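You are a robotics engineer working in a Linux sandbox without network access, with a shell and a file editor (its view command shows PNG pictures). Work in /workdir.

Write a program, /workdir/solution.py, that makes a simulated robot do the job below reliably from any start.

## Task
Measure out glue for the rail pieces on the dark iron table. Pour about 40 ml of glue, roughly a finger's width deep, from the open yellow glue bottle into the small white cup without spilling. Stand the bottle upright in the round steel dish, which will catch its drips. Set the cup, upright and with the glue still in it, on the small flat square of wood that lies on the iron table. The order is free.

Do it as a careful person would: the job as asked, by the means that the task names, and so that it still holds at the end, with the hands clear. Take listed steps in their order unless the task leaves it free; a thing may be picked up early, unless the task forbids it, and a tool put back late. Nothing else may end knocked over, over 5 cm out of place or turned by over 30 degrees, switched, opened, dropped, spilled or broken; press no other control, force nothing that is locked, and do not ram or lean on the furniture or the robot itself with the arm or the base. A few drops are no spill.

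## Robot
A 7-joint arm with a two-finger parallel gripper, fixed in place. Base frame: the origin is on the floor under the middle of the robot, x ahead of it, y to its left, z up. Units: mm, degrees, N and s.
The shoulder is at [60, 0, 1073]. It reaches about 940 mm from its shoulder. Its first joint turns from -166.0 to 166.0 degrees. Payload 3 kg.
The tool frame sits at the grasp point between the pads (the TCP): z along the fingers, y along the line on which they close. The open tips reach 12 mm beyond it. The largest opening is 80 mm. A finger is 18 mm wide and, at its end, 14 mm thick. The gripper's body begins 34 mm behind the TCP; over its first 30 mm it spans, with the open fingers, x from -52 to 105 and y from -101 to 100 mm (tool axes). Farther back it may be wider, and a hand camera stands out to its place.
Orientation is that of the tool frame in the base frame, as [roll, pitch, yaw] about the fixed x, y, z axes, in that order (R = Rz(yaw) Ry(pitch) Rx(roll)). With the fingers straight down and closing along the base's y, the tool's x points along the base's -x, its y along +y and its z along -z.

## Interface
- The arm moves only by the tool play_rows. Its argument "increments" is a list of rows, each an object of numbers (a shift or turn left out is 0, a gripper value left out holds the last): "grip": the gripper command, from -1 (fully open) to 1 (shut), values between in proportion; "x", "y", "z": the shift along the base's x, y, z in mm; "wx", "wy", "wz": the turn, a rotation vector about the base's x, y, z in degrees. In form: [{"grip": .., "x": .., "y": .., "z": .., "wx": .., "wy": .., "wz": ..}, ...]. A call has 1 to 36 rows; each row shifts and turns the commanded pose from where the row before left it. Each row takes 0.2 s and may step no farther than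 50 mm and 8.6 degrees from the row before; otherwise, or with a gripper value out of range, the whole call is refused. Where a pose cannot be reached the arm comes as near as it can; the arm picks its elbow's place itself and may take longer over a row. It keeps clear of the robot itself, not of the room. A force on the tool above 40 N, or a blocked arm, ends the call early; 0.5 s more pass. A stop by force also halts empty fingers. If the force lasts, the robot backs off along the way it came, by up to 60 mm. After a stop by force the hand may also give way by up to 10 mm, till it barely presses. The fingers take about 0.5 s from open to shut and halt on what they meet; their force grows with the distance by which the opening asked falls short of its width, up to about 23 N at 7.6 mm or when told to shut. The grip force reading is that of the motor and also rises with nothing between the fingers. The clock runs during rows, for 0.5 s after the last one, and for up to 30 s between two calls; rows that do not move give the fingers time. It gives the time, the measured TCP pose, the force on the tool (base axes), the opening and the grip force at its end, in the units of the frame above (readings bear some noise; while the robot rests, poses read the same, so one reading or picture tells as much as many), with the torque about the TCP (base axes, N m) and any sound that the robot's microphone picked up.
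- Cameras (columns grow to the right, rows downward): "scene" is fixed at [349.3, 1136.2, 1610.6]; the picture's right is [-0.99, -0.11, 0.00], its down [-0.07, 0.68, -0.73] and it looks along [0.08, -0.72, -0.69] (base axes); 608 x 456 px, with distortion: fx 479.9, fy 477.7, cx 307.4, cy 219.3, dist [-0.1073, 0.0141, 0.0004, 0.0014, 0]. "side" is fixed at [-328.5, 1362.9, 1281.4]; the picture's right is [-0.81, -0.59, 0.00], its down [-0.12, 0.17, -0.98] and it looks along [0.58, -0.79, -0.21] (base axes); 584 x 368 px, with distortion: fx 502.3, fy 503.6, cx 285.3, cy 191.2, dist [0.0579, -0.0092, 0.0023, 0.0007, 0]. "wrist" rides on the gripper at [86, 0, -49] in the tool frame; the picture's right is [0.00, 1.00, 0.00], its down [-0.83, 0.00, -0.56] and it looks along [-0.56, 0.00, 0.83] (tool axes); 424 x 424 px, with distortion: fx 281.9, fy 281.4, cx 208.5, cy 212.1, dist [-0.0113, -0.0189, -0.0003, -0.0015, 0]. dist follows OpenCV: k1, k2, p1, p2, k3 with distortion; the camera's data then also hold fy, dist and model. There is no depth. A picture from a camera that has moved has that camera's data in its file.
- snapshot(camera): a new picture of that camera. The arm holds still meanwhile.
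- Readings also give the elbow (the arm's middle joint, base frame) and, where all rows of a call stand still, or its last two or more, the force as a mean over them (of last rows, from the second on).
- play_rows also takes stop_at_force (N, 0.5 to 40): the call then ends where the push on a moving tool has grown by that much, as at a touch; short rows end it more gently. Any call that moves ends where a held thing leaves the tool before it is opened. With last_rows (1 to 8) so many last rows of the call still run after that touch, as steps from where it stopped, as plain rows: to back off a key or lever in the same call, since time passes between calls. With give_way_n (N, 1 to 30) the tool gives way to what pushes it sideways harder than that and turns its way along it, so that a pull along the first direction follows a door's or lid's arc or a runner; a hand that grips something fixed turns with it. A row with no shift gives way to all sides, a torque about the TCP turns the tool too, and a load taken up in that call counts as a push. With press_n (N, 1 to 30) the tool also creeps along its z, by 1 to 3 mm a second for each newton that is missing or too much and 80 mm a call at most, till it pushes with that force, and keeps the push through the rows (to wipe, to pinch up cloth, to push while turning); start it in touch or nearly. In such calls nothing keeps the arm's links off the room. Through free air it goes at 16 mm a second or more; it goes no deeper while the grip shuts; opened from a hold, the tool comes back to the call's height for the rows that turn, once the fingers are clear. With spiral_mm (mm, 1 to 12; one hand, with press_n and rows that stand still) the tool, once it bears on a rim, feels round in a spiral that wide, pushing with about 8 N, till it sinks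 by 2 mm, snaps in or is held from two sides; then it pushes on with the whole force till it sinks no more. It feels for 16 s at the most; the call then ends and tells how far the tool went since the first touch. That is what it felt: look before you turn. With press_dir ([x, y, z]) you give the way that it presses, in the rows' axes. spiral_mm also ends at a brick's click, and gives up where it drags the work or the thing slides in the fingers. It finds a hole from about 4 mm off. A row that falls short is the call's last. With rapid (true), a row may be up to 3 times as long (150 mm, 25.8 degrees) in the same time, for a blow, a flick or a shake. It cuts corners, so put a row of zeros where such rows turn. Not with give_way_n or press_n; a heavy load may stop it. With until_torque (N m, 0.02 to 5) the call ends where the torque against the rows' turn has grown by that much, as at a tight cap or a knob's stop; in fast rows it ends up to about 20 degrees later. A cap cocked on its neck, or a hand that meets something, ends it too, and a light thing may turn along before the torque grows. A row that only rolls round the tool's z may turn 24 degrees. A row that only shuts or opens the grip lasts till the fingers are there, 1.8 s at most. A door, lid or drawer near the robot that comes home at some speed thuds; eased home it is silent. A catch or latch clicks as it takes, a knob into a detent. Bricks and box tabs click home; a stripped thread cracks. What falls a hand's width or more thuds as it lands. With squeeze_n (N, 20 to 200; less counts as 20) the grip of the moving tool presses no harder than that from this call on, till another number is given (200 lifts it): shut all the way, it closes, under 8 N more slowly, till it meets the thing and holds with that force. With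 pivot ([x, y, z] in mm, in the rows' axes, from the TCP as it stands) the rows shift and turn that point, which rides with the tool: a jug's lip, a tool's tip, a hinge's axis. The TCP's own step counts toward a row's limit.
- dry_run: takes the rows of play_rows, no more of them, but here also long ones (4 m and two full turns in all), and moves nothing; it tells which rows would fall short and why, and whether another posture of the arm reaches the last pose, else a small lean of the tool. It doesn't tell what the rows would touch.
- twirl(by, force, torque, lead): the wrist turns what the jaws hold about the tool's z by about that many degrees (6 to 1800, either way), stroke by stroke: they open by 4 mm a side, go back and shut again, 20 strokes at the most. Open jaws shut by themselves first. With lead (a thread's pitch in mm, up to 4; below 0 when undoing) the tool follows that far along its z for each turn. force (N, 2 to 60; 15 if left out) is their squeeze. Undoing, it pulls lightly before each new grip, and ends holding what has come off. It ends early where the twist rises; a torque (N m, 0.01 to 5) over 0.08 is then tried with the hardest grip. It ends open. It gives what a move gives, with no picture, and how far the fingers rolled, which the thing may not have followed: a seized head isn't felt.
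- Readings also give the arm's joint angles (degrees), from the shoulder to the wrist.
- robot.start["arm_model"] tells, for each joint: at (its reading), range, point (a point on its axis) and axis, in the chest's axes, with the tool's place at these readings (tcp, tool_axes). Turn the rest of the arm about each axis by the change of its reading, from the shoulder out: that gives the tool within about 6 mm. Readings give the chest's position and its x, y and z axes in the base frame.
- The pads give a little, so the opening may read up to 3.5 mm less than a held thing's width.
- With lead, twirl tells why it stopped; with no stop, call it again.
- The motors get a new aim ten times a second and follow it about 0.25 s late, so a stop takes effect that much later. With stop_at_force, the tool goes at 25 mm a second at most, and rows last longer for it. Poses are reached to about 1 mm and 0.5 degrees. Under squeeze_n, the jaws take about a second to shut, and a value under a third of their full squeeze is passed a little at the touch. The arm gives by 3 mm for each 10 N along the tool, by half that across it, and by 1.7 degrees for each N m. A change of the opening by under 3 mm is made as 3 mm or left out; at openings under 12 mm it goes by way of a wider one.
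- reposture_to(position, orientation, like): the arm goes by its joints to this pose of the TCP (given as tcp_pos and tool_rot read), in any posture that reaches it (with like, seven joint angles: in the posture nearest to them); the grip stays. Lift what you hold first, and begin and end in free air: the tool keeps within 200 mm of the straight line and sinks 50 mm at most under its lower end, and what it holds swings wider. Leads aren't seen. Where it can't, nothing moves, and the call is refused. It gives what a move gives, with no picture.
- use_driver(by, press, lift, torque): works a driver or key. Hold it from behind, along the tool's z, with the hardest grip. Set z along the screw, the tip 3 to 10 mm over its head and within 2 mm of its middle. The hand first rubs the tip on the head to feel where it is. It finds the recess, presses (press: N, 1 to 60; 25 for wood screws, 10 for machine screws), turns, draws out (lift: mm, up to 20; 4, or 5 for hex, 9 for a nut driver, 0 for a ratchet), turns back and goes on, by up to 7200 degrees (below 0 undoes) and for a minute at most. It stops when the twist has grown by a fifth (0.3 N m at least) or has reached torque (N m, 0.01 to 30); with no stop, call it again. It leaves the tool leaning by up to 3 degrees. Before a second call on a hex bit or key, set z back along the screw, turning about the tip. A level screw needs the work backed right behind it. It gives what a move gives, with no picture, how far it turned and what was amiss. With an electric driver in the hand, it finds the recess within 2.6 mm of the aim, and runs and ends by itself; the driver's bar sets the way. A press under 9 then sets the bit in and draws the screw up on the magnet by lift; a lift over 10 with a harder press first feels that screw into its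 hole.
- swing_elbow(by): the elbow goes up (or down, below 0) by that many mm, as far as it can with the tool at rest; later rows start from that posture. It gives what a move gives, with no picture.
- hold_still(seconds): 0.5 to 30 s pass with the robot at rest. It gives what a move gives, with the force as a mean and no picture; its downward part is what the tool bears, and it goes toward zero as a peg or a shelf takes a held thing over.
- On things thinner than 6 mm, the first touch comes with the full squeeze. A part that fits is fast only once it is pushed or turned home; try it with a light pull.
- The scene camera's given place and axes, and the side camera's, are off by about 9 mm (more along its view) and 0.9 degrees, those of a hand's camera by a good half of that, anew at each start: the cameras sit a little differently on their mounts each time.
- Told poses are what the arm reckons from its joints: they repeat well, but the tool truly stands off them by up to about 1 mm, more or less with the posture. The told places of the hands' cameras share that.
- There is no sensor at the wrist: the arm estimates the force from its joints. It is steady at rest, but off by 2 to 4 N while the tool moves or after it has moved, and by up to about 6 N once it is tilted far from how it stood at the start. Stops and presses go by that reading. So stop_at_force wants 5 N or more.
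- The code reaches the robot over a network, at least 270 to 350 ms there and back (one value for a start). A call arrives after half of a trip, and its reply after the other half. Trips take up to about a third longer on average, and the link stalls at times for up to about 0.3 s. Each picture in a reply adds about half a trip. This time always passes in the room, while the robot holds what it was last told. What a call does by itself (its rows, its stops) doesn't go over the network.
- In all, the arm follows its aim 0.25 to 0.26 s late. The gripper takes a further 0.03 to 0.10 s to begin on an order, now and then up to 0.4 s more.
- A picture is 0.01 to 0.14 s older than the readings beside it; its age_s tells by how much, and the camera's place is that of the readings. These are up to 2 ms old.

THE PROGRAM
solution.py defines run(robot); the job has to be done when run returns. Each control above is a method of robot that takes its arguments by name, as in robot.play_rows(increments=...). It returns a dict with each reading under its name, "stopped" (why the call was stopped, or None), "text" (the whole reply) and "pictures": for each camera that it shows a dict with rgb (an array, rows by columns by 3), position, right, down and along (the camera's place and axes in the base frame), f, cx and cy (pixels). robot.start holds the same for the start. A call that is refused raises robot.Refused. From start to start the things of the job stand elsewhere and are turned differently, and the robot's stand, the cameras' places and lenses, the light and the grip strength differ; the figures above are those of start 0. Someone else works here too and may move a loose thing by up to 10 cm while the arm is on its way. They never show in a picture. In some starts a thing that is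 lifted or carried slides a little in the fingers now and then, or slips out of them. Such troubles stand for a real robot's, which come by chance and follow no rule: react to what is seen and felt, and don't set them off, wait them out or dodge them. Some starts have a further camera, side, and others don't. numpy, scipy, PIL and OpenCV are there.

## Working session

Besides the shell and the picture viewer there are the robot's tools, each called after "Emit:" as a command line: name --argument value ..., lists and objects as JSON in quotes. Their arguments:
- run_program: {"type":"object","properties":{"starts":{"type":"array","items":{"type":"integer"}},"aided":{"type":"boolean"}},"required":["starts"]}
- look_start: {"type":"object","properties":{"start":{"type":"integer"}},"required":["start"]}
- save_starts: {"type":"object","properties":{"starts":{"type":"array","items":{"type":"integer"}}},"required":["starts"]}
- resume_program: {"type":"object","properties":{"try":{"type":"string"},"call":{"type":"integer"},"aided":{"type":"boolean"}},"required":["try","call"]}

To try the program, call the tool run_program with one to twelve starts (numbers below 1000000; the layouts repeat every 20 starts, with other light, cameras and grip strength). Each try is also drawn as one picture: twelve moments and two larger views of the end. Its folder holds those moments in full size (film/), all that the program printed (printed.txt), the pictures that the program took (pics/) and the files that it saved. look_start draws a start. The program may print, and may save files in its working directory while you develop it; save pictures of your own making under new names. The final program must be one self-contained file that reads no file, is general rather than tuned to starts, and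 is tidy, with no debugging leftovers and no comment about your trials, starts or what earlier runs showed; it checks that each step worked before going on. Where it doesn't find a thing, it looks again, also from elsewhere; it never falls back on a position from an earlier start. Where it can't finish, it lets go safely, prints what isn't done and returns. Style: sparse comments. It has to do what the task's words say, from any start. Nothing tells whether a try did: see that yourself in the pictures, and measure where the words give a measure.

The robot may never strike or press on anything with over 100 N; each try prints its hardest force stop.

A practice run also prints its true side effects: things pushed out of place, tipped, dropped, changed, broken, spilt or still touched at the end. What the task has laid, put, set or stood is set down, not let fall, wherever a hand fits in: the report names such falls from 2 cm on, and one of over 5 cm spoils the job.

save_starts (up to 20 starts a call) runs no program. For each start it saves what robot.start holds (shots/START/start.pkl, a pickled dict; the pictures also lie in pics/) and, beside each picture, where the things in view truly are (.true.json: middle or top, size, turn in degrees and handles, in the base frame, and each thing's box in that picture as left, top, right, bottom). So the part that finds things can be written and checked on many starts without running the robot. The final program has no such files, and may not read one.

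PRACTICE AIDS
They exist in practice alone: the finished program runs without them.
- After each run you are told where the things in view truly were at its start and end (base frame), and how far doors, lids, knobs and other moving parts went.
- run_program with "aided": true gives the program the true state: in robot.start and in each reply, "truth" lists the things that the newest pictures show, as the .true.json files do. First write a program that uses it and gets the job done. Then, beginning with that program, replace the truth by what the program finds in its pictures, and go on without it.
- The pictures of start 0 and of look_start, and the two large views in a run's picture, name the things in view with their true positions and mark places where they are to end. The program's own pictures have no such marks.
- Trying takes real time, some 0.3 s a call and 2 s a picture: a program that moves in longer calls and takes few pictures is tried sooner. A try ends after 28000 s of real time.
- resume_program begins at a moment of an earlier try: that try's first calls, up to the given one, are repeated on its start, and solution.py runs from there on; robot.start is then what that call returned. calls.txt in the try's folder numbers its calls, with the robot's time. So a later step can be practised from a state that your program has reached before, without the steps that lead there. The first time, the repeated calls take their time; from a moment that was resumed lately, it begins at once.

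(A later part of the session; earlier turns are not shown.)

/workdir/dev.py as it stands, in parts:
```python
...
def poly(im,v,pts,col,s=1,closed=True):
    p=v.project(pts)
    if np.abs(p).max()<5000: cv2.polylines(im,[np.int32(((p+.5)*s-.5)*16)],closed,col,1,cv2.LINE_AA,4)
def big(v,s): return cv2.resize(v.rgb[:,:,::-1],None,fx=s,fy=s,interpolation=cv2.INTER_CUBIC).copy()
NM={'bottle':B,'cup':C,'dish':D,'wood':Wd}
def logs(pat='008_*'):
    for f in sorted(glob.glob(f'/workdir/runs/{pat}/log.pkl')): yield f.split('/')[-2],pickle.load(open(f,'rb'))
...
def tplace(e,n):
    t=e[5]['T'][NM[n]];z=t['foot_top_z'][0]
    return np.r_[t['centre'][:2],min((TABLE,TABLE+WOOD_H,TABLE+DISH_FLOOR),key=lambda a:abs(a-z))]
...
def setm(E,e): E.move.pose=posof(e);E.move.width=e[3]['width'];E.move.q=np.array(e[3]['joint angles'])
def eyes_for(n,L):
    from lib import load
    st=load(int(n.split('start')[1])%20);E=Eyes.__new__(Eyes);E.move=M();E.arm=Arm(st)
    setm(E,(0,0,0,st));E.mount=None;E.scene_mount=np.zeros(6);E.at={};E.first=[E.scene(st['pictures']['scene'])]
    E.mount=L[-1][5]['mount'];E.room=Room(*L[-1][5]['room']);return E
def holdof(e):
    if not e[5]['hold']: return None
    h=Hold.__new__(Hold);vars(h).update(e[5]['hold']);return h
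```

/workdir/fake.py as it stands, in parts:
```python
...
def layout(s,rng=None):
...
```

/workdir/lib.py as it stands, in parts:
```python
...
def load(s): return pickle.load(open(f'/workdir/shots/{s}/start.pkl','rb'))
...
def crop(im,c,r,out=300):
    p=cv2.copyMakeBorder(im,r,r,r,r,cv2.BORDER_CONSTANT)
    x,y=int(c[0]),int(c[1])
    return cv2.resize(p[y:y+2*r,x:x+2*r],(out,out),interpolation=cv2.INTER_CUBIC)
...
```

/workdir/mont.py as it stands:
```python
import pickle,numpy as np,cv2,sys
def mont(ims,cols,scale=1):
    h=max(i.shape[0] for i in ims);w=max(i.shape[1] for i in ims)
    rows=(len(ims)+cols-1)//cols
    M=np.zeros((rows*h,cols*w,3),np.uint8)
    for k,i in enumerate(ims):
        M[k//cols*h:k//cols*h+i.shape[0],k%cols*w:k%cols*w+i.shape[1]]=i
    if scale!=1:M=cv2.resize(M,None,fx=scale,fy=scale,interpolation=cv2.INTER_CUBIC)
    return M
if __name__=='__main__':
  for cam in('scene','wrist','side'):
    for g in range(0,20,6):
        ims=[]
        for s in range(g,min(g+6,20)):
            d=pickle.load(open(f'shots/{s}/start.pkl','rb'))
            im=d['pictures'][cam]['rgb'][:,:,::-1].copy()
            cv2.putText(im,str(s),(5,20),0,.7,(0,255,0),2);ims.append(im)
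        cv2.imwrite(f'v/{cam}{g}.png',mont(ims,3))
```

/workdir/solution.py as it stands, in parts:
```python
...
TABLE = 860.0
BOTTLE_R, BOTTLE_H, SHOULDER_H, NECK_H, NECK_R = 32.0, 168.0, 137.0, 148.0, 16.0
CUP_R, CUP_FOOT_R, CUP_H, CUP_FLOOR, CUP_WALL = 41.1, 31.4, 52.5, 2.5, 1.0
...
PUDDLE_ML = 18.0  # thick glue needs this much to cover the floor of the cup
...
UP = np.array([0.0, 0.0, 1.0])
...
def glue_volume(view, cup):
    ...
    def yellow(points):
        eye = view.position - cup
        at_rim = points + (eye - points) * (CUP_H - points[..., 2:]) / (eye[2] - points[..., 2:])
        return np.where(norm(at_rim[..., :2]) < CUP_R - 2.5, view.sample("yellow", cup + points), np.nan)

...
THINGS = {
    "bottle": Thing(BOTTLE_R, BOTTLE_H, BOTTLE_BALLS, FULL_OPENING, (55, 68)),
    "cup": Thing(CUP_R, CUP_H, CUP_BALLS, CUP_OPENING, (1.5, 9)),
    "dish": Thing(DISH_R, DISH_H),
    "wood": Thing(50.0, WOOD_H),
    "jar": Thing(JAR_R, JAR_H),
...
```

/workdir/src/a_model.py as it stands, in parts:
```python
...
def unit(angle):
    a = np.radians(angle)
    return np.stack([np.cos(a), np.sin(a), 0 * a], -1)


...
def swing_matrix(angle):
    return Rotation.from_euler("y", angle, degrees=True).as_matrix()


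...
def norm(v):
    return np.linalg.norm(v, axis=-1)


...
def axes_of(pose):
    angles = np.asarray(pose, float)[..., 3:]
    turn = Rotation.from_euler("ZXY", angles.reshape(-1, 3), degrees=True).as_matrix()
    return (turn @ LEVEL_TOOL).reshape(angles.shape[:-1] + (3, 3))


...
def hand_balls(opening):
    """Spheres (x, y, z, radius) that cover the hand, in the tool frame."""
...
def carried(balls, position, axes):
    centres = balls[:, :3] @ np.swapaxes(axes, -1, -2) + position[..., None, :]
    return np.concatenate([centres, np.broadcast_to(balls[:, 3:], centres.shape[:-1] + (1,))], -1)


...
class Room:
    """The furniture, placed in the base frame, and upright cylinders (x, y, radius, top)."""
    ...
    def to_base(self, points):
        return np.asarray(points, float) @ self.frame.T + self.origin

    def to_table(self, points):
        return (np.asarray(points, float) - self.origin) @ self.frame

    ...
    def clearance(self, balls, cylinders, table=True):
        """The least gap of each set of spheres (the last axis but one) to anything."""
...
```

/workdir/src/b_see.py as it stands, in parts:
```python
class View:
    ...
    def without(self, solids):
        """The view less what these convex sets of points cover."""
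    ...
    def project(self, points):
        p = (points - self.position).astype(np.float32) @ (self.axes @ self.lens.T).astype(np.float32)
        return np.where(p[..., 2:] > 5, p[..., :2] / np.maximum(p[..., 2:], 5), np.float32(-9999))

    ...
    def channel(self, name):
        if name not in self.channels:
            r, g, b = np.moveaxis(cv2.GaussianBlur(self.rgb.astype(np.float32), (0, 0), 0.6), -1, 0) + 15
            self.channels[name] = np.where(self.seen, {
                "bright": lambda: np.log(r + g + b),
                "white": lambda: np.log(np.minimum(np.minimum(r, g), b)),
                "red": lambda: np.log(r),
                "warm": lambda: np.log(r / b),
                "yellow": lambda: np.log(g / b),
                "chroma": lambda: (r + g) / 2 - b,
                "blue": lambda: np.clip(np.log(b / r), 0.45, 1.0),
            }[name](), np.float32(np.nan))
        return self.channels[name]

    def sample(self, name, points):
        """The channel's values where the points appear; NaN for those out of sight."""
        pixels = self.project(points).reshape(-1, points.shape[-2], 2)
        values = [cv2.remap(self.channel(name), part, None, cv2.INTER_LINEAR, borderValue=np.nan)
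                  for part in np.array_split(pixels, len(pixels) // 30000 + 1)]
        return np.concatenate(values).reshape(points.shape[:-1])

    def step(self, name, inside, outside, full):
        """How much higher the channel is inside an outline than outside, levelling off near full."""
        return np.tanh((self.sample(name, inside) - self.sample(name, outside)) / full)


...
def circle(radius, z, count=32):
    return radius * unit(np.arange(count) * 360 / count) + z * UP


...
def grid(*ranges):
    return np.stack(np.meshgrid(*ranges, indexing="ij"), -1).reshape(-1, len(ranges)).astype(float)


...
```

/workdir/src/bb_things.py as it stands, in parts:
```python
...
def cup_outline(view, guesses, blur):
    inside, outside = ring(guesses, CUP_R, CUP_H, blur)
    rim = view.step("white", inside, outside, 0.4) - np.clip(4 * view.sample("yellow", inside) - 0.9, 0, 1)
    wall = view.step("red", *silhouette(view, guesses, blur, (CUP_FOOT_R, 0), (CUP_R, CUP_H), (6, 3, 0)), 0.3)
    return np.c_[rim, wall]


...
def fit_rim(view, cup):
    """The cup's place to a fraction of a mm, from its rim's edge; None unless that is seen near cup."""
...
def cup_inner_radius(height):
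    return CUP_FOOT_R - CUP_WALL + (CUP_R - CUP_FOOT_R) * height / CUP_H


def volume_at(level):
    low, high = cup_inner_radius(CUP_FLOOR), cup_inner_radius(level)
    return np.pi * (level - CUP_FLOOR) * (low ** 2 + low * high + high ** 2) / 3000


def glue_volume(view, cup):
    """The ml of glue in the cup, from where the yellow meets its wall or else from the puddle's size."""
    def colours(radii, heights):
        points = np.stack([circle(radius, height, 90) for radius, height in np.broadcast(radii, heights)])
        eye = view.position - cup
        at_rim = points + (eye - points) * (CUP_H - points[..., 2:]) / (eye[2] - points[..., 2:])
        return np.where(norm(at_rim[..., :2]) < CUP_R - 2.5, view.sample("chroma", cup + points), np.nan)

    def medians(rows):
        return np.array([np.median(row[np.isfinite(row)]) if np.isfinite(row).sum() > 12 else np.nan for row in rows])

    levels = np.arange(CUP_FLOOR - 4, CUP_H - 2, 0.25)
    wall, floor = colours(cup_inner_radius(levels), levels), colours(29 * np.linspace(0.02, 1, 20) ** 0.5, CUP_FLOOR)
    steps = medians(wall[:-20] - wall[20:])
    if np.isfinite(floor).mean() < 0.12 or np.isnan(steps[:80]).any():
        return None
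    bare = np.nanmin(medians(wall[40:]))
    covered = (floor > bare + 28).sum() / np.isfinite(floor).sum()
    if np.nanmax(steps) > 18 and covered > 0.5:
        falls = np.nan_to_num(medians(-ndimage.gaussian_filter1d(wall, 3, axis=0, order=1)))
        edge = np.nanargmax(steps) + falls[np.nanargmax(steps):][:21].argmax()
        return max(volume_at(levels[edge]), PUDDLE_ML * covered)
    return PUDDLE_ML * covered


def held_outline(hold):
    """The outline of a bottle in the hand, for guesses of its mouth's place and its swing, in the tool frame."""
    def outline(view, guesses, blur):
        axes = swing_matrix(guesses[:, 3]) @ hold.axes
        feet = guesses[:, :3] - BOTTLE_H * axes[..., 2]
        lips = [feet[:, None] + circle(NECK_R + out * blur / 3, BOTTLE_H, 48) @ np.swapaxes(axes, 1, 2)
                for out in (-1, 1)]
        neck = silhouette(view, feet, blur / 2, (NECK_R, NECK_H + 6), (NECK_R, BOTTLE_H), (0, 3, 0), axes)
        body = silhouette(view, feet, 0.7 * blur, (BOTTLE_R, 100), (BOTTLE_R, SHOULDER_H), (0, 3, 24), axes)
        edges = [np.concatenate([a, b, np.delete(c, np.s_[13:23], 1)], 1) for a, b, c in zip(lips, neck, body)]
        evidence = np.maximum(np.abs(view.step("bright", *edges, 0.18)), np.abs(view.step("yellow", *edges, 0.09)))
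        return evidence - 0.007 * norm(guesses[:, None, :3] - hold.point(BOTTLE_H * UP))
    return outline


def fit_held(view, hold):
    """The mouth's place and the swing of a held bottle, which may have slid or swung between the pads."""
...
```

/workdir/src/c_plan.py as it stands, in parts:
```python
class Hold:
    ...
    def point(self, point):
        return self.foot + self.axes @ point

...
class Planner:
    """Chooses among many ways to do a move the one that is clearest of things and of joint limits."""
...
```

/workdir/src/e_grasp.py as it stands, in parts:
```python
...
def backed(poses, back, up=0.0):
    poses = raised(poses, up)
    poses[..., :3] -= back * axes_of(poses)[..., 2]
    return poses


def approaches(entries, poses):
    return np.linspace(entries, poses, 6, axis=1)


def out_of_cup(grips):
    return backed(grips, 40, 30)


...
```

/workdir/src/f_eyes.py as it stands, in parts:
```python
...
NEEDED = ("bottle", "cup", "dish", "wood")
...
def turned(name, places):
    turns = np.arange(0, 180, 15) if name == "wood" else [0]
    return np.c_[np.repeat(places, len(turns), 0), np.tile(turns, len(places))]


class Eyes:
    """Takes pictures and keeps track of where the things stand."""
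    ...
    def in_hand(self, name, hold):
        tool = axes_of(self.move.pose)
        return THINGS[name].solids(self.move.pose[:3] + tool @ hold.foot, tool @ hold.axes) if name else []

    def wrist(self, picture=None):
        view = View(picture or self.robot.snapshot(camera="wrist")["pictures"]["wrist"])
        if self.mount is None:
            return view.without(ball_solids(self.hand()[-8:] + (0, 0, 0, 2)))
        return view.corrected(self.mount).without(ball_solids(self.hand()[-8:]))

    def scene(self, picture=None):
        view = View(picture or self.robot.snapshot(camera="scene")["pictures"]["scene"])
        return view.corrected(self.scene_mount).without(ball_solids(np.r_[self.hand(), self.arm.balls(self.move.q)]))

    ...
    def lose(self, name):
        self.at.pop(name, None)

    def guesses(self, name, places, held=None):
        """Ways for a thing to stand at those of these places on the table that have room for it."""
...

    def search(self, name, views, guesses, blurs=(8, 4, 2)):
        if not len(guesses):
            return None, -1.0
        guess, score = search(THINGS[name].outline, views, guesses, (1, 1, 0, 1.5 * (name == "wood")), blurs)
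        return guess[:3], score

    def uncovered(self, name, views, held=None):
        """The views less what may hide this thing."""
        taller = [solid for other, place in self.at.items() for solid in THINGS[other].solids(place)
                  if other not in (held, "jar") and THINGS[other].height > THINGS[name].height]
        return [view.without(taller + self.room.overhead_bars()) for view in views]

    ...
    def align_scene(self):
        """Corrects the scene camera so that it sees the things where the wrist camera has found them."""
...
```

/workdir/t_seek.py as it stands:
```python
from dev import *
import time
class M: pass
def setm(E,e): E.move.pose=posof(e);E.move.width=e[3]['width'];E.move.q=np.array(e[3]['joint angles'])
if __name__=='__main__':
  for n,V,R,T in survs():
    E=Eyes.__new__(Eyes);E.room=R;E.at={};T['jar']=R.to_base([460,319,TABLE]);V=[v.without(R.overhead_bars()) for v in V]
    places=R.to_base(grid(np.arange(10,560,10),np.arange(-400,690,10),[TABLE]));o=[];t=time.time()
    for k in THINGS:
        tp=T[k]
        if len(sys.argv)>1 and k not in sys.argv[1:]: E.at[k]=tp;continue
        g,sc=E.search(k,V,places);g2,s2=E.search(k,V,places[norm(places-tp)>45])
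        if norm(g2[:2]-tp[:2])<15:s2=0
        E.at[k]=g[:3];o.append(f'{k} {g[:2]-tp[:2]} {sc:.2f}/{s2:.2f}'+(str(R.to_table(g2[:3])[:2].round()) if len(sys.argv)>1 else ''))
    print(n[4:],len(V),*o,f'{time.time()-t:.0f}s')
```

```bash
cd /workdir; cat > t_rev.py <<'E'
from dev import *
near=grid(np.arange(-120,121,10),np.arange(-120,121,10),[0]);near=near[norm(near)<121]
R={k:[] for k in NEEDED}
for n,L in logs(sys.argv[1]):
    E=eyes_for(n,L);S=[e for e in L if e[0]=='survey'][-1]
    E.at={k:tplace(S,k) for k in NM};E.align_scene();cnt=0
    for i,e in enumerate(L[:-1]):
        if e[1]!='scene':continue
        cnt+=1
        if cnt>8:break
        w=L[i+1];setm(E,w);held=w[5]['held'];cover=E.in_hand(held,holdof(w))
        V=[E.wrist(w[2]).without(cover),E.scene(e[2]).without(cover)]
        E.at={k:tplace(w,k) for k in NM};E.at['jar']=E.room.to_base([460,319,TABLE])
        for k in NEEDED:
            if k==held:continue
            U=E.uncovered(k,V,held);tp=E.at[k];g0=turned(k,tp[None]);st=(1,1,0,1.5*(k=='wood'))
            f=sum(np.isfinite(THINGS[k].outline(v,g0,3)).mean() for v in U)
            g,sc=search(THINGS[k].outline,U,g0,st,(4,2),0.15)
            P=tp*(1,1,0)+TABLE*UP+near;G=E.guesses(k,P,held)
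            g1,s1=search(THINGS[k].outline,U,G,st,(8,4,2),0.45)
            G=G[norm(G[:,:2]-tp[:2])>40];g2,s2=search(THINGS[k].outline,U,G,st,(8,4,2),0.45)
            if norm(g2[:2]-tp[:2])<15:s2=0
            R[k].append((n[9:],i,round(f,1),round(sc,2),round(norm(g[:3]-tp)),round(s1,2),round(norm(g1[:3]-tp)),round(s2,2),E.room.to_table(g2[:3])[:2].round()))
for k,r in R.items():
    print(k,'near',np.percentile([x[3] for x in r if x[2]>.3],[0,10,50])*100,'err',np.percentile([x[4] for x in r if x[2]>.3],[50,90,100]),'far',np.percentile([x[5] for x in r if x[2]>.6],[0,10,50])*100,'false',np.percentile([x[7] for x in r],[50,90,100])*100)
    for x in r:
        if x[6]>8 and x[5]>.4 or x[4]>8 and x[2]>.3 or x[7]>.55: print('   ',*x)
E
python t_rev.py '008_*'
```

```text
bottle near [41.  54.5 77.5] err [1. 3. 4.] far [41.  54.5 77.5] false [ 0.  42.4 67. ]
    12 13 0.8 0.61 4 0.67 25 0.67 [108. 345.]
    12 15 0.8 0.64 1 0.67 24 0.67 [108. 345.]
cup near [43.  54.1 68.5] err [2. 3. 4.] far [28. 48. 68.] false [26.  54.4 62. ]
    4 11 1.0 0.67 3 0.67 3 0.61 [ 28. 178.]
    4 15 1.0 0.63 3 0.63 3 0.57 [ 28. 178.]
    4 57 1.0 0.62 3 0.62 3 0.56 [ 28. 178.]
    4 97 1.0 0.62 3 0.62 3 0.56 [ 28. 178.]
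    6 5 1.9 0.9 0 0.9 0 0.62 [133. 131.]
dish near [52.  57.6 75.5] err [1. 2. 3.] far [52.  56.7 74.5] false [22.  31.5 38. ]
wood near [24.  86.6 92. ] err [1. 3. 7.] far [84.  86.5 92.5] false [ 9.5 39.5 54. ]
    3 51 0.1 0.86 7 0.47 109 0.47 [262.  72.]
    7 5 0.0 0.0 0 0.54 56 0.54 [ -3. 272.]
    7 11 0.5 0.85 1 0.56 39 0.52 [ -4. 322.]
```

```bash
cd /workdir; python - <<'E'
p='src/bb_things.py';s=open(p).read()
s=s.replace('''    rim = view.step("white", inside, outside, 0.4) - np.clip(4 * view.sample("yellow", inside) - 0.9, 0, 1)
''','''    rim = view.step("white", inside, outside, 0.4) - np.clip(6 * view.sample("warm", inside) - 0.8, 0, 1)
''')
open(p,'w').write(s)
p='src/f_eyes.py';s=open(p).read()
s+='''
    def sight(self, name, views):
        """How much of a thing's outline these views can show, where it is thought to be."""
        guesses = turned(name, self.at[name][None])
        return sum(np.isfinite(THINGS[name].outline(view, guesses, 3)).mean() for view in views)

    def follow(self, name, views, held):
        """The place of a thing that may have been moved; None if it is gone from there and not found nearby."""
        old, sure = self.at[name], THINGS[name].sure
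        around = grid(np.arange(-120, 121, 10), np.arange(-120, 121, 10), [TABLE - old[2]])
        far, far_score = self.search(name, views, self.guesses(name, old + around, held))
        if self.sight(name, views) < 0.35:
            return far if far_score > sure + 0.15 and norm(far - old) > 20 else old
        near, near_score = self.search(name, views, turned(name, old[None]), (4, 2), 0.15)
        if far_score > max(sure, near_score + 0.15):
            return far
        if near_score < 0.25:
            return None
        return near if near_score > sure and norm(near - old) > 8 else old

    def review(self, target=None, held=None, hold=None):
        """Looks whether things still stand where they were, closest at the target. Returns their shifts."""
        views = [view.without(self.in_hand(held, hold)) for view in (self.wrist(), self.scene())]
        shifts = {}
        for name in [name for name in NEEDED if name in self.at and name != held]:
            old, clear = self.at[name], self.uncovered(name, views, held)
            self.at[name] = self.follow(name, clear, held)
            if self.at[name] is None:
                self.lose(name)
                continue
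            if name == target and self.sight(name, clear[:1]) > 0.7:
                place, score = self.search(name, clear[:1], turned(name, self.at[name][None]), (3, 1.5))
                if score > 0.35:
                    self.at[name] = place
            shifts[name] = norm(self.at[name] - old)
        return shifts

    def update_hold(self, hold, view=None):
        """Follows the bottle's slide and swing between the pads."""
        view, tool = copy.copy(view or self.wrist()), axes_of(self.move.pose)
        view.position, view.axes = (view.position - self.move.pose[:3]) @ tool, tool.T @ view.axes
        (*mouth, swing), score = fit_held(view, hold)
        if score > 0.5 and (norm(mouth - hold.point(BOTTLE_H * UP)) > 2.5 or abs(swing) > 3):
            hold.axes, hold.pitch = swing_matrix(swing) @ hold.axes, hold.pitch + swing
            hold.foot = mouth - BOTTLE_H * hold.axes[:, 2]

    def gauge(self, hold=None):
        """The ml of glue in the cup, or None if the cup's inside is not seen."""
        view = self.wrist()
        if hold:
            self.update_hold(hold, view)
            view = view.without(self.in_hand("bottle", hold))
        rough = self.search("cup", [view], turned("cup", self.at["cup"][None]), (4, 2), 0.3)[0]
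        for guess in (self.at["cup"], rough):
            cup = fit_rim(view, guess)
            if cup is not None:
                self.at["cup"] = np.r_[cup[:2], guess[2]]
                return glue_volume(view, cup)
        return None
'''
s=s.replace('''    def search(self, name, views, guesses, blurs=(8, 4, 2)):''','''    def search(self, name, views, guesses, blurs=(8, 4, 2), least=0.45):''').replace('''(name == "wood")), blurs)''','''(name == "wood")), blurs, least)''')
open(p,'w').write(s)
E
python t_rev.py '008_*'; python t_seek.py cup
cat > t_gauge.py <<'E'
from dev import *
import time
rng=np.random.default_rng(0);ims=[]
for n,L in logs(sys.argv[1]):
    E=eyes_for(n,L);o=[];H=None;t=time.time();last=None
    for i,e in enumerate(L[:int(sys.argv[2]) if len(sys.argv)>2 else 75]):
        if not(e[0].endswith('gauge') or e[0]=='step'):continue
        setm(E,e);h=holdof(e);E.at={k:tplace(e,k) for k in NM};E.at['cup'][:2]+=rng.uniform(-5,5,2)
        pic=e[2];E.wrist=lambda: Eyes.wrist(E,pic)
        v=E.gauge(h);err=norm(E.at['cup']-tplace(e,'cup'))
        o.append(f"{e[5]['tilt']:.0f}:"+('-' if v is None else f'{v:.0f}')+('!' if err>5 and v is not None else ''))
    print(n,*o,f'{(time.time()-t)/max(1,len(o)):.2f}s')
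E
python t_gauge.py '008_*'
```

```text
bottle near [41.  54.5 77.5] err [1. 3. 4.] far [41.  54.5 77.5] false [ 0.  42.4 67. ]
    12 13 0.8 0.61 4 0.67 25 0.67 [108. 345.]
    12 15 0.8 0.64 1 0.67 24 0.67 [108. 345.]
cup near [34.  45.6 67. ] err [2.5 4.  5. ] far [28. 45. 67.] false [23.  36.2 61. ]
    4 11 1.0 0.67 3 0.67 3 0.61 [ 28. 177.]
    4 15 1.0 0.63 3 0.63 3 0.57 [ 28. 178.]
dish near [52.  57.6 75.5] err [1. 2. 3.] far [52.  56.7 74.5] false [21.5 31.5 38. ]
wood near [24.  86.6 92. ] err [1. 3. 7.] far [84.  86.5 92.5] false [10.5 40.  69. ]
    3 51 0.1 0.86 7 0.47 109 0.47 [262.  72.]
    4 5 1.0 0.86 1 0.86 1 0.69 [ 42. 195.]
    7 5 0.0 0.0 0 0.54 56 0.54 [ -3. 272.]
    7 11 0.5 0.85 1 0.56 39 0.52 [ -4. 322.]
008_start0 50:0 50:0 52:0 53:0 54:0 56:0 58:0 59:0 60:0 62:0 64:0 65:0 66:0 68:0 70:0 71:0 72:0 74:0 76:0 77:1 78:4 79:9 79:16 79:15 79:17 79:19 80:18 81:21 81:21 82:29 82:33 82:38 50:39 78:39 79:40 50:39 75:38 75:39 50:36 71:35 72:36 50:39 50:38 50:38 51:39 50:39 0:39 0.27s
008_start12 50:0 50:0 52:0 53:0 54:0 56:0 58:0 59:0 60:0 62:0 64:0 65:0 66:0 68:0 70:2 70:3 71:6 72:11 72:13 72:14 72:15 72:14 73:16 74:19 74:22 74:25 74:28 75:30 76:33 76:37 50:18 72:40 73:37 50:18 69:17 69:17 50:18 65:17 66:17 50:18 50:18 50:- 51:18 51:18 52:18 53:18 54:18 54:18 55:18 0.26s
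008_start2 50:0 50:0 52:0 53:0 54:0 56:0 58:0 59:0 60:0 62:0 64:0 65:0 66:0 68:0 70:0 71:0 72:0 74:0 76:0 77:5 78:12 78:16 78:16 78:20 78:22 78:23 78:24 79:28 80:31 80:34 80:37 50:18 76:39 50:18 72:39 50:18 0:39 0.25s
008_start3 50:0 50:0 52:0 53:0 54:0 56:0 58:0 59:0 60:0 62:0 64:0 65:0 66:0 68:0 70:0 71:0 72:0 74:4 75:8 75:11 75:11 75:11 76:11 77:14 78:18 78:23 78:26 79:27 80:28 80:28 80:34 81:38 50:18 0:39 0.24s
008_start4 50:- 50:- 52:0 53:0 54:0 56:0 58:0 59:0 60:0 62:0 64:0 65:0 66:0 68:0 70:0 71:0 72:0 74:0 76:1 77:5 78:12 78:17 78:18 78:19 78:20 79:23 80:28 80:32 80:34 80:38 50:- 76:39 77:39 50:- 73:38 50:- 69:38 69:39 50:- 50:38 50:38 51:38 51:33 52:34 53:34 54:35 54:35 55:33 56:37 56:36 57:35 58:37 50:37 54:36 54:33 0.25s
008_start5 0.00s
008_start6 50:0 50:0 52:0 53:0 54:0 56:0 58:0 59:0 60:0 62:0 64:0 65:0 66:0 68:0 70:0 71:0 72:0 74:0 76:0 77:0 78:0 80:1 82:7 82:12 82:16 82:22 82:21 82:22 83:22 84:25 84:28 84:35 84:33 84:37 85:38 86:45 50:18 82:50 50:18 78:48 50:18 74:46 50:18 50:18 50:18 51:18 51:18 52:18 53:18 54:18 54:18 55:18 50:18 51:18 52:18 0.26s
008_start7 50:- 50:- 52:- 53:- 54:0 56:0 58:0 59:0 60:0 62:0 64:0 65:0 66:2 68:2 70:6 70:11 71:15 72:18 72:19 72:21 73:25 73:27 74:28 74:28 75:28 50:18 71:34 72:34 73:34 73:34 74:35 75:38 75:40 76:42 77:46 77:49 78:53 79:57 80:61 80:66 81:71 82:77 82:82 83:89 84:95 84:102 85:109 86:116 87:126 87:133 88:142 50:139 0.25sTraceback (most recent call last):
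  File "/workdir/t_seek.py", line 12, in <module>
    g,sc=E.search(k,V,places);g2,s2=E.search(k,V,places[norm(places-tp)>45])
         ~~~~~~~~^^^^^^^^^^^^
  File "/workdir/src/f_eyes.py", line 118, in search
    guess, score = search(THINGS[name].outline, views, guesses, (1, 1, 0, 1.5 * (name == "wood")), blurs, least)
                   ~~~~~~^^^^^^^^^^^^^^^^^^^^^^^^^^^^^^^^^^^^^^^^^^^^^^^^^^^^^^^^^^^^^^^^^^^^^^^^^^^^^^^^^^^^^^^
  File "/workdir/src/b_see.py", line 122, in search
    found.append(climb(outline, views, best, steps, blurs, least))
                 ~~~~~^^^^^^^^^^^^^^^^^^^^^^^^^^^^^^^^^^^^^^^^^^^
  File "/workdir/src/b_see.py", line 107, in climb
    guesses = guess + around * blur / 3
              ~~~~~~^~~~~~~~~~~~~~~~~~~
ValueError: operands could not be broadcast together with shapes (3,) (25,4) 
```

```bash
cd /workdir; cat > t_g2.py <<'E'
from dev import *
from lib import crop
ims=[]
for spec in sys.argv[1:]:
  s,idx=spec.split(':');n,L=next(logs('008_start'+s));E=eyes_for(n,L)
  G=[e for e in L if e[0].endswith('gauge') or e[0]=='step']
  for i in map(int,idx.split(',')):
    e=G[i];setm(E,e);h=holdof(e);E.at={k:tplace(e,k) for k in NM};pic=e[2];E.wrist=lambda: Eyes.wrist(E,pic)
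    vol=E.gauge(h);v=E.wrist();v2=v.without(E.in_hand(h and 'bottle',h));v.rgb=np.where(v2.seen[...,None],v.rgb,(v.rgb*.75).astype(np.uint8))
    im=big(v,3);c=E.at['cup'];poly(im,v,c+circle(CUP_R,CUP_H),(0,255,0),3)
    z=brentq(lambda l:volume_at(l)-40,3,50);poly(im,v,c+circle(cup_inner_radius(z),z),(0,0,255),3)
    im=crop(im,v.project(c+30*UP)*3,210,330);cv2.putText(im,f"{s}.{i} {e[5]['tilt']:.0f} {vol and round(vol)}",(4,18),0,.6,(255,0,0),2);ims.append(im)
while len(ims)%4: ims.append(ims[0]*0)
cv2.imwrite('v/a.png',np.vstack([np.hstack(ims[i:i+4]) for i in range(0,len(ims),4)]))
E
python t_g2.py 12:28,29,30,31,34,35,37,38 6:31,32,33,34 7:0,3,24,27
```

```text
(no output)
```

View /workdir/v/a.png

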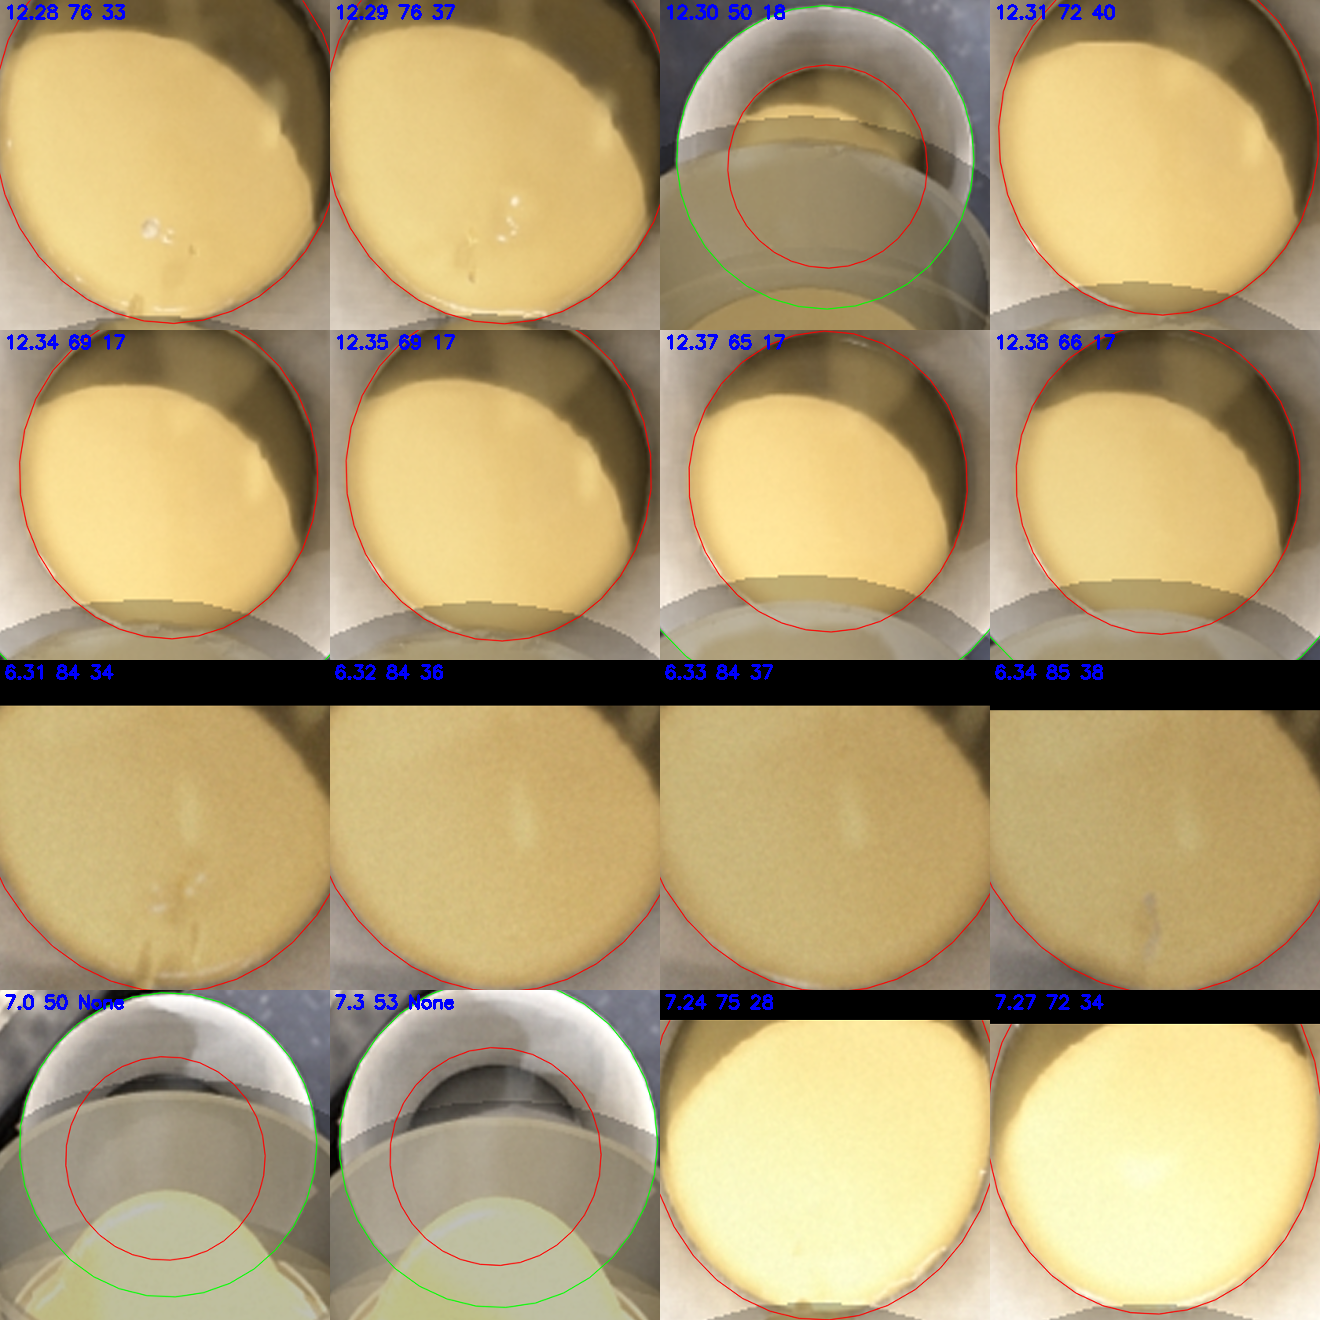

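```bash
cd /workdir; python - <<'E'
p='src/bb_things.py';s=open(p).read()
s=s.replace('view.sample("chroma", cup + points)','view.sample("yellow", cup + points)')
a=s.index('    bare = np.nanmin');b=s.index('def held_outline')
s=s[:a]+'''    covered = (floor > np.nanmin(medians(wall[40:])) + 0.11).sum() / np.isfinite(floor).sum()
    if np.nanmax(steps) > 0.06 and covered > 0.5:
        falls = np.nan_to_num(medians(-ndimage.gaussian_filter1d(wall, 3, axis=0, order=1)))
        edge = np.nanargmax(steps) + falls[np.nanargmax(steps):][:21].argmax()
        return max(volume_at(levels[edge]), PUDDLE_ML * covered)
    return PUDDLE_ML * covered if covered < 0.9 else None


'''+s[b:]
open(p,'w').write(s)
p='src/b_see.py';s=open(p).read()
s=s.replace('''                "chroma": lambda: (r + g) / 2 - b,\n''','')
open(p,'w').write(s)
E
sed -i 's/E.search(k,V,places)/E.search(k,V,E.guesses(k,places))/; s/E.search(k,V,places\[norm(places-tp)>45\])/E.search(k,V,E.guesses(k,places[norm(places-tp)>45]))/' t_seek.py; python t_seek.py cup
python t_gauge.py '008_*' | sed 's/ 5[0-9]:0//g; s/ 6[0-4]:0//g'
```

```text
start0 5 cup [-0.3  3. ] 0.86/0.45[535. 606.] 0s
start12 5 cup [ 1.8 -1.3] 0.71/0.38[444. 669.] 0s
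start2 5 cup [-0.8 -0.3] 0.84/0.38[ 342. -243.] 0s
start3 5 cup [2.1 0.4] 0.86/0.31[134. 332.] 0s
start4 5 cup [0.5 0.2] 0.86/0.33[ 337. -242.] 0s
start5 5 cup [-0.6 -0.4] 0.83/0.43[141. 379.] 0s
start6 5 cup [ 0.9 -0.7] 0.85/0.48[529. 598.] 0s
start7 5 cup [-0.1  0.5] 0.81/0.47[537. 604.] 0s
008_start0 65:0 66:0 68:0 70:0 71:0 72:0 74:0 76:0 77:1 78:4 79:9 79:17 79:18 79:18 79:21 80:19 81:22 81:24 82:31 82:35 82:39 50:39 78:39 79:41 50:39 75:39 75:39 50:37 71:39 72:39 50:39 50:39 50:37 51:39 50:39 0:42 0.30s
008_start12 65:0 66:0 68:0 70:2 70:4 71:6 72:11 72:14 72:17 72:17 72:17 73:18 74:22 74:24 74:28 74:28 75:30 76:34 76:39 50:33 72:39 73:40 50:35 69:37 69:33 50:34 65:37 66:34 50:36 50:34 50:- 51:37 51:35 52:36 53:33 54:35 54:35 55:34 0.27s
008_start2 65:0 66:0 68:0 70:0 71:0 72:0 74:0 76:0 77:6 78:13 78:17 78:17 78:22 78:23 78:23 78:26 79:28 80:33 80:35 80:39 50:37 76:42 50:38 72:40 50:36 0:40 0.24s
008_start3 65:0 66:0 68:0 70:0 71:0 72:0 74:4 75:8 75:11 75:11 75:11 76:12 77:18 78:23 78:18 78:18 79:24 80:24 80:25 80:34 81:38 50:39 0:37 0.26s
008_start4 50:- 50:- 65:0 66:0 68:0 70:0 71:0 72:0 74:0 76:1 77:5 78:12 78:17 78:18 78:19 78:20 79:22 80:29 80:31 80:34 80:39 50:- 76:39 77:40 50:- 73:39 50:- 69:39 69:38 50:- 50:38 50:37 51:36 51:36 52:36 53:36 54:38 54:37 55:36 56:37 56:36 57:36 58:38 50:37 54:39 54:36 0.26s
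008_start5 0.00s
008_start6 65:0 66:0 68:0 70:0 71:0 72:0 74:0 76:0 77:0 78:0 80:1 82:7 82:13 82:18 82:19 82:23 82:23 83:24 84:27 84:29 84:36 84:33 84:37 85:38 86:45 50:47 82:50 50:43 78:49 50:46 74:46 50:46 50:46 50:41 51:44 51:44 52:43 53:42 54:47 54:46 55:46 50:46 51:46 52:42 0.27s
008_start7 50:- 50:- 52:- 53:- 65:0 66:1 68:2 70:6 70:11 71:16 72:19 72:20 72:24 73:27 73:29 74:28 74:28 75:28 50:30 71:34 72:34 73:35 73:33 74:36 75:39 75:40 76:42 77:46 77:49 78:53 79:57 80:60 80:66 81:70 82:76 82:82 83:88 84:94 84:102 85:109 86:117 87:126 87:133 88:142 50:142 0.24s
```

```bash
cd /workdir; cat fake.py | head -80; cat ft.sh; python -c "
from dev import *
lay=pickle.load(open('lay.pkl','rb'))
print(type(lay), lay[5] if 5 in lay else list(lay)[:2])
"
```

```text
from dev import *
from lib import load
import time,traceback
LAY=pickle.load(open('lay.pkl','rb'))
NM={'bottle':B,'cup':C,'dish':D,'wood':Wd}
def layout(s,rng=None):
    o,yaw,T=LAY[s]
    if abs(yaw+45)<5:o,yaw=(372,-80),-45
    elif abs(yaw)<5 and o[0]<340:o,yaw=(320,256),0
    room=Room(o,yaw);at={n:np.r_[T[k]['centre'][:2],TABLE] for n,k in NM.items()};at['jar']=room.to_base([460,319,TABLE])
    def ok(n,p,m=0):
        r=THINGS[n].radius*(.75 if n=='wood' else 1);l=room.to_table(p)
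        if l[0]<r*.8: return False
        for box in FURNITURE[1:]:
            if box[2,0]<TABLE+THINGS[n].height and norm(np.maximum(0,np.maximum(box[:2,0]-l[:2],l[:2]-box[:2,1])))<r+m: return False
        return all(norm(p-q)>r+THINGS[k].radius*(.75 if k=='wood' else 1)+m for k,q in at.items() if k!=n)
    for n in NM:
        for d in np.arange(0,40,2):
            c=[p for p in at[n]+d*unit(np.arange(0,360,30.)) if ok(n,p,1)]
            if c: at[n]=c[0];break
    if rng is not None:
        n=rng.choice(list(NM))
        for _ in range(200):
            p=at[n]+rng.uniform(40,100)*unit(rng.uniform(0,360))
            if ok(n,p,5): at[n]=p;break
        print('  moved',n,room.to_table(at[n])[:2],end=' ')
    return room,at
class Fake:
    class Refused(Exception):pass
    def __init__(s,d):
        s.start=d;s.arm=Arm(d);s.q=np.array(d['joint angles'],float);s.t=0;s.w=80;s.job=None
        p,R=s.arm.forward(s.q)[:2];s.p,s.R=np.array(d['tcp_pos']),Rotation.from_euler('xyz',d['tool_rot'],degrees=True).as_matrix();s.floor=None
    def reply(s,stop=None):
        p,R=s.arm.forward(s.q)[:2]
        return {'stopped':stop,'width':s.w,'joint angles':s.q,'tcp_pos':p,'tool_rot':Rotation.from_matrix(R).as_euler('xyz',degrees=True),'time_s':s.t}
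    def play_rows(s,increments,stop_at_force=None):
        assert 1<=len(increments)<=36
        for k,r in enumerate(increments):
            d=np.array([r.get(k,0) for k in 'xyz']);w=np.array([r.get('w'+k,0) for k in 'xyz']);assert norm(d)<50 and norm(w)<8.6,(d,w)
            if 'grip' in r: s.w=(1-r['grip'])*40 or (4 if s.w<50 else 62)
            s.p=s.p+d;s.R=Rotation.from_rotvec(w,degrees=True).as_matrix()@s.R;s.t+=.2
            s.q=s.arm.solve(s.q[None],pose_of(s.p,s.R)[None],4)[0][0]
            if stop_at_force and k==len(increments)-3: return s.reply('touch')
        s.t+=.85
        return s.reply()
    def hold_still(s,seconds): s.t+=seconds;return s.reply()
    def reposture_to(s,position,orientation,like):
        s.p=np.array(position);s.R=Rotation.from_euler('xyz',orientation,degrees=True).as_matrix();s.q=np.array(like);s.t+=4;print('R',end='');return s.reply()
class FE(Eyes):
    def wrist(s,p=None): return None
    def find_room(s,v): s.room=s.T[0];return True
    def study(s,v): s.mount=np.zeros(6);s.at.update(s.T[1]);s.vol=0;print('v',len(v),end=' ')
    def review(s,*a): return {}
    def update_hold(s,h): pass
    def gauge(s,hold=None):
        if hold and s.move.pose[5]-hold.pitch>80: s.vol+=4
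        return s.vol,0
import dev
dev.Eyes=FE
def trial(s,rng=None):
    print(s,end=' ');FE.T=layout(s,rng);r=Fake(load(s));j=Job(r);t=time.time()
    for n in ('take','pour','put'):
        def w(f,n=n):
            def g(*a): print(n[:2]+''.join(x[0] for x in a),end=' ');return f(*a)
            return g
        setattr(j,n,w(getattr(j,n)))
    rec=j.recover
    def rc(t):
        if 'short' in str(t): print([f.name for f in traceback.extract_tb(t.__traceback__) if f.name not in 'g step work go'],j.move.q,j.move.pose-j.move.aim)
        rec(t)
    j.recover=rc
    try: j.work();print(j.undone(),end='')
    except Trouble as e: print('GAVE UP',e,end='')
    print(f' t={r.t:.0f} cpu={time.time()-t:.0f};',flush=True);return j
if __name__=='__main__':
    for s in eval(sys.argv[1]): trial(s%20,np.random.default_rng(s) if s>=20 else None)
export OMP_NUM_THREADS=1 OPENBLAS_NUM_THREADS=1
(timeout 560 python3 fake.py "range($1,$2,2)" > f1.txt 2>&1 & timeout 560 python3 fake.py "range($1+1,$2,2)" > f2.txt 2>&1; wait)
cat f1.txt f2.txt | tr -d '\n' | sed 's/cpu=[0-9]*;/&\n/g' | cut -c1-${3:-230}
<class 'dict'> (array([421.7,  25. ,   0. ]), np.float64(43.5), {'glue bottle': {'name': 'glue bottle', 'centre': [709.0, 465.0, 944.0], 'size': [64.0, 64.0, 168.0], 'yaw': -18.0, 'tilt': 0, 'foot_top_z': [860.0, 1028.0], 'box': [110, 332, 173, 417]}, 'glue cup': {'name': 'glue cup', 'centre': [572.0, 446.0, 886.0], 'size': [82.0, 80.0, 53.0], 'yaw': 121.0, 'tilt': 0, 'foot_top_z': [860.0, 913.0], 'box': [213, 332, 264, 390]}, 'steel parts dish': {'name': 'steel parts dish', 'centre': [231.0, 383.0, 881.0], 'size': [150.0, 146.0, 42.0], 'yaw': -15.0, 'tilt': 0, 'foot_top_z': [860.0, 902.0], 'box': [385, 249, 473, 325]}, 'rail offcut': {'name': 'rail offcut', 'centre': [453.0, 231.0, 870.0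], 'size': [85.0, 70.0, 20.0], 'yaw': 95.0, 'tilt': 0, 'foot_top_z': [860.0, 879.0], 'box': [257, 230, 307, 278]}, 'wax sponge': {'name': 'wax sponge', 'centre': [297.0, 552.0, 876.0], 'corners': [[277.0, 501.0, 863.0], [351.0, 553.0, 863.0], [316.0, 602.0, 877.0], [243.0, 550.0, 889.0]], 'top_z': 892.0, 'box': [394, 350, 463, 423]}, 'oil jar lid': {'name': 'oil jar lid', 'centre': [474.0, 495.0, 865.0], 'size': [72.0, 70.0, 11.0], 'yaw': 135.0, 'tilt': 0, 'foot_top_z': [860.0, 871.0], 'box': [283, 362, 331, 406]}, 'wax tin lid': {'name': 'wax tin lid', 'centre': [173.0, 640.0, 866.0], 'size': [106.0, 104.0, 12.0], 'yaw': 155.0, 'tilt': 0, 'foot_top_z': [860.0, 872.0], 'box': [488, 387, 562, 457]}, 'oil brush': {'name': 'oil brush', 'centre': [456.0, 598.0, 868.0], 'size': [220.0, 51.0, 17.0], 'yaw': -137.0, 'tilt': 0, 'foot_top_z': [860.0, 877.0], 'handles': [[503.0, 641.0, 868.0]], 'box': [311, 374, 388, 467]}, 'jar of finishing oil': {'name': 'jar of finishing oil', 'centre': [534.0, 569.0, 903.0], 'size': [72.0, 72.0, 86.0], 'yaw': 135.0, 'tilt': 0, 'foot_top_z': [860.0, 946.0], 'box': [253, 391, 305, 463]}, 'tin of paste wax': {'name': 'tin of paste wax', 'centre': [262.0, 728.0, 878.0], 'size': [100.0, 100.0, 36.0], 'yaw': 135.0, 'tilt': 0, 'foot_top_z': [860.0, 896.0], 'box': [473, 451, 526, 465]}})
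```

```bash
cd /workdir; cat > t_cb.py <<'E'
from dev import *
from fake import layout
room=Room((0,0),0);P=Planner(None,room)
print('layout cups',[tuple(layout(s)[0].to_table(layout(s)[1]['cup'])[:2].round()) for s in range(20)])
def grips(cup,pitch,depth,ahead,step=5):
    taper=np.degrees(np.arctan2(CUP_R-CUP_FOOT_R,CUP_H));radius=CUP_R-2.5-depth*np.tan(np.radians(taper))
    g=np.array([[*(cup+radius*unit(h+90*s)+ahead*unit(h)+(CUP_H-depth)*UP),h,-s*.8*taper,pitch] for h,s in grid(np.arange(0,360,step),(-1,1))])
    return g
jar=[(460,319,37,946)]
for x,y in ((380,203),(400,203),(420,203),(450,203),(400,170),(450,160),(500,150),(400,240),(500,230),(530,130)):
    o=[]
    for pitch,depth in((85,11),(70,11),(55,11),(42,11),(36,9),(30,8),(25,7)):
        g=grips(np.array([x,y,TABLE]),pitch,depth,0);w=approaches(out_of_cup(g),g)
        c=room.clearance(carried(hand_balls(40),w[...,:3],axes_of(w)),jar).min(-1);o.append(f'{c.max():4.0f}')
    print(x,y,*o)
E
python t_cb.py | sed 's/np.float64//g'
```

```text
layout cups [((277.0), (127.0)), ((299.0), (108.0)), ((315.0), (150.0)), ((356.0), (108.0)), ((288.0), (122.0)), ((399.0), (202.0)), ((107.0), (242.0)), ((356.0), (122.0)), ((262.0), (102.0)), ((260.0), (162.0)), ((195.0), (211.0)), ((346.0), (132.0)), ((367.0), (163.0)), ((242.0), (220.0)), ((357.0), (178.0)), ((222.0), (160.0)), ((294.0), (101.0)), ((284.0), (192.0)), ((339.0), (168.0)), ((306.0), (136.0))]
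380 203  -25   -2   12   10    9   12   14
400 203  -25   -5   -5    2    3    5    7
420 203  -25   -8   -7   -6   -1    0   -2
450 203  -25   -8   -7   -6   -1    0   -7
400 170    0    6    4    1   -4   -3    0
450 160   -5   -2    1   -6   -7   -1    3
500 150    1   -2   -0   -6   -1    3    3
400 240   -3    4   -3   -5   -3    1    4
500 230  -16  -13  -16  -12  -11  -10  -10
530 130    3   -3   -4    4    7    2   -1
```

```bash
cd /workdir; cat >> t_cb.py <<'E'
print()
for pitch,depth in((42,11),(36,9),(30,8)):
  for back,up in((40,30),(45,12),(50,0)):
    g=grips(np.array([399,202,TABLE]),pitch,depth,0,3);w=approaches(backed(g,back,up),g)
    b=carried(hand_balls(40),w[...,:3],axes_of(w));c=room.clearance(b,jar).min(-1);i=c.argmax()
    per=room.clearance(b[i][...,None,:],jar);k=np.argsort(per.min(0))[:3]
    print(pitch,back,up,c[i].round(),g[i][3:5],(c>2).sum(),[(hand_balls(40)[j].round().tolist(),int(per[:,j].argmin()),round(float(per[:,j].min()))) for j in k])
E
python t_cb.py | tail -9
```

```text
42 40 30 2.0 [297.    8.4] 3 [([50.0, 0.0, -92.0, 12.0], 5, 2), ([70.0, 0.0, -80.0, 10.0], 5, 2), ([0.0, 0.0, -56.0, 22.0], 3, 4)]
42 45 12 3.0 [303.    8.4] 2 [([0.0, -14.0, -94.0, 32.0], 5, 3), ([50.0, 0.0, -92.0, 12.0], 5, 3), ([0.0, -20.0, -56.0, 22.0], 3, 4)]
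42 50 0 3.0 [303.    8.4] 2 [([0.0, -14.0, -94.0, 32.0], 5, 3), ([50.0, 0.0, -92.0, 12.0], 5, 3), ([70.0, 0.0, -80.0, 10.0], 4, 4)]
36 40 30 4.0 [306.    8.4] 5 [([70.0, 0.0, -80.0, 10.0], 5, 4), ([0.0, -20.0, -56.0, 22.0], 3, 4), ([0.0, -28.0, -6.0, 10.0], 0, 4)]
36 45 12 7.0 [33.  -8.4] 16 [([0.0, 20.0, -56.0, 22.0], 3, 7), ([70.0, 0.0, -80.0, 10.0], 4, 7), ([50.0, 0.0, -92.0, 12.0], 5, 7)]
36 50 0 7.0 [30.  -8.4] 16 [([0.0, 14.0, -94.0, 32.0], 5, 7), ([50.0, 0.0, -92.0, 12.0], 5, 7), ([70.0, 0.0, -80.0, 10.0], 4, 9)]
30 40 30 6.0 [312.    8.4] 14 [([0.0, -28.0, -6.0, 10.0], 0, 6), ([70.0, 0.0, -80.0, 10.0], 5, 7), ([97.0, 0.0, -65.0, 24.0], 5, 7)]
30 45 12 11.0 [21.  -8.4] 39 [([0.0, 40.0, -56.0, 22.0], 3, 11), ([0.0, 20.0, -56.0, 22.0], 3, 12), ([0.0, 43.0, -94.0, 32.0], 5, 12)]
30 50 0 12.0 [21.  -8.4] 37 [([0.0, 43.0, -94.0, 32.0], 5, 12), ([97.0, 0.0, -65.0, 24.0], 4, 12), ([0.0, 14.0, -94.0, 32.0], 5, 13)]
```

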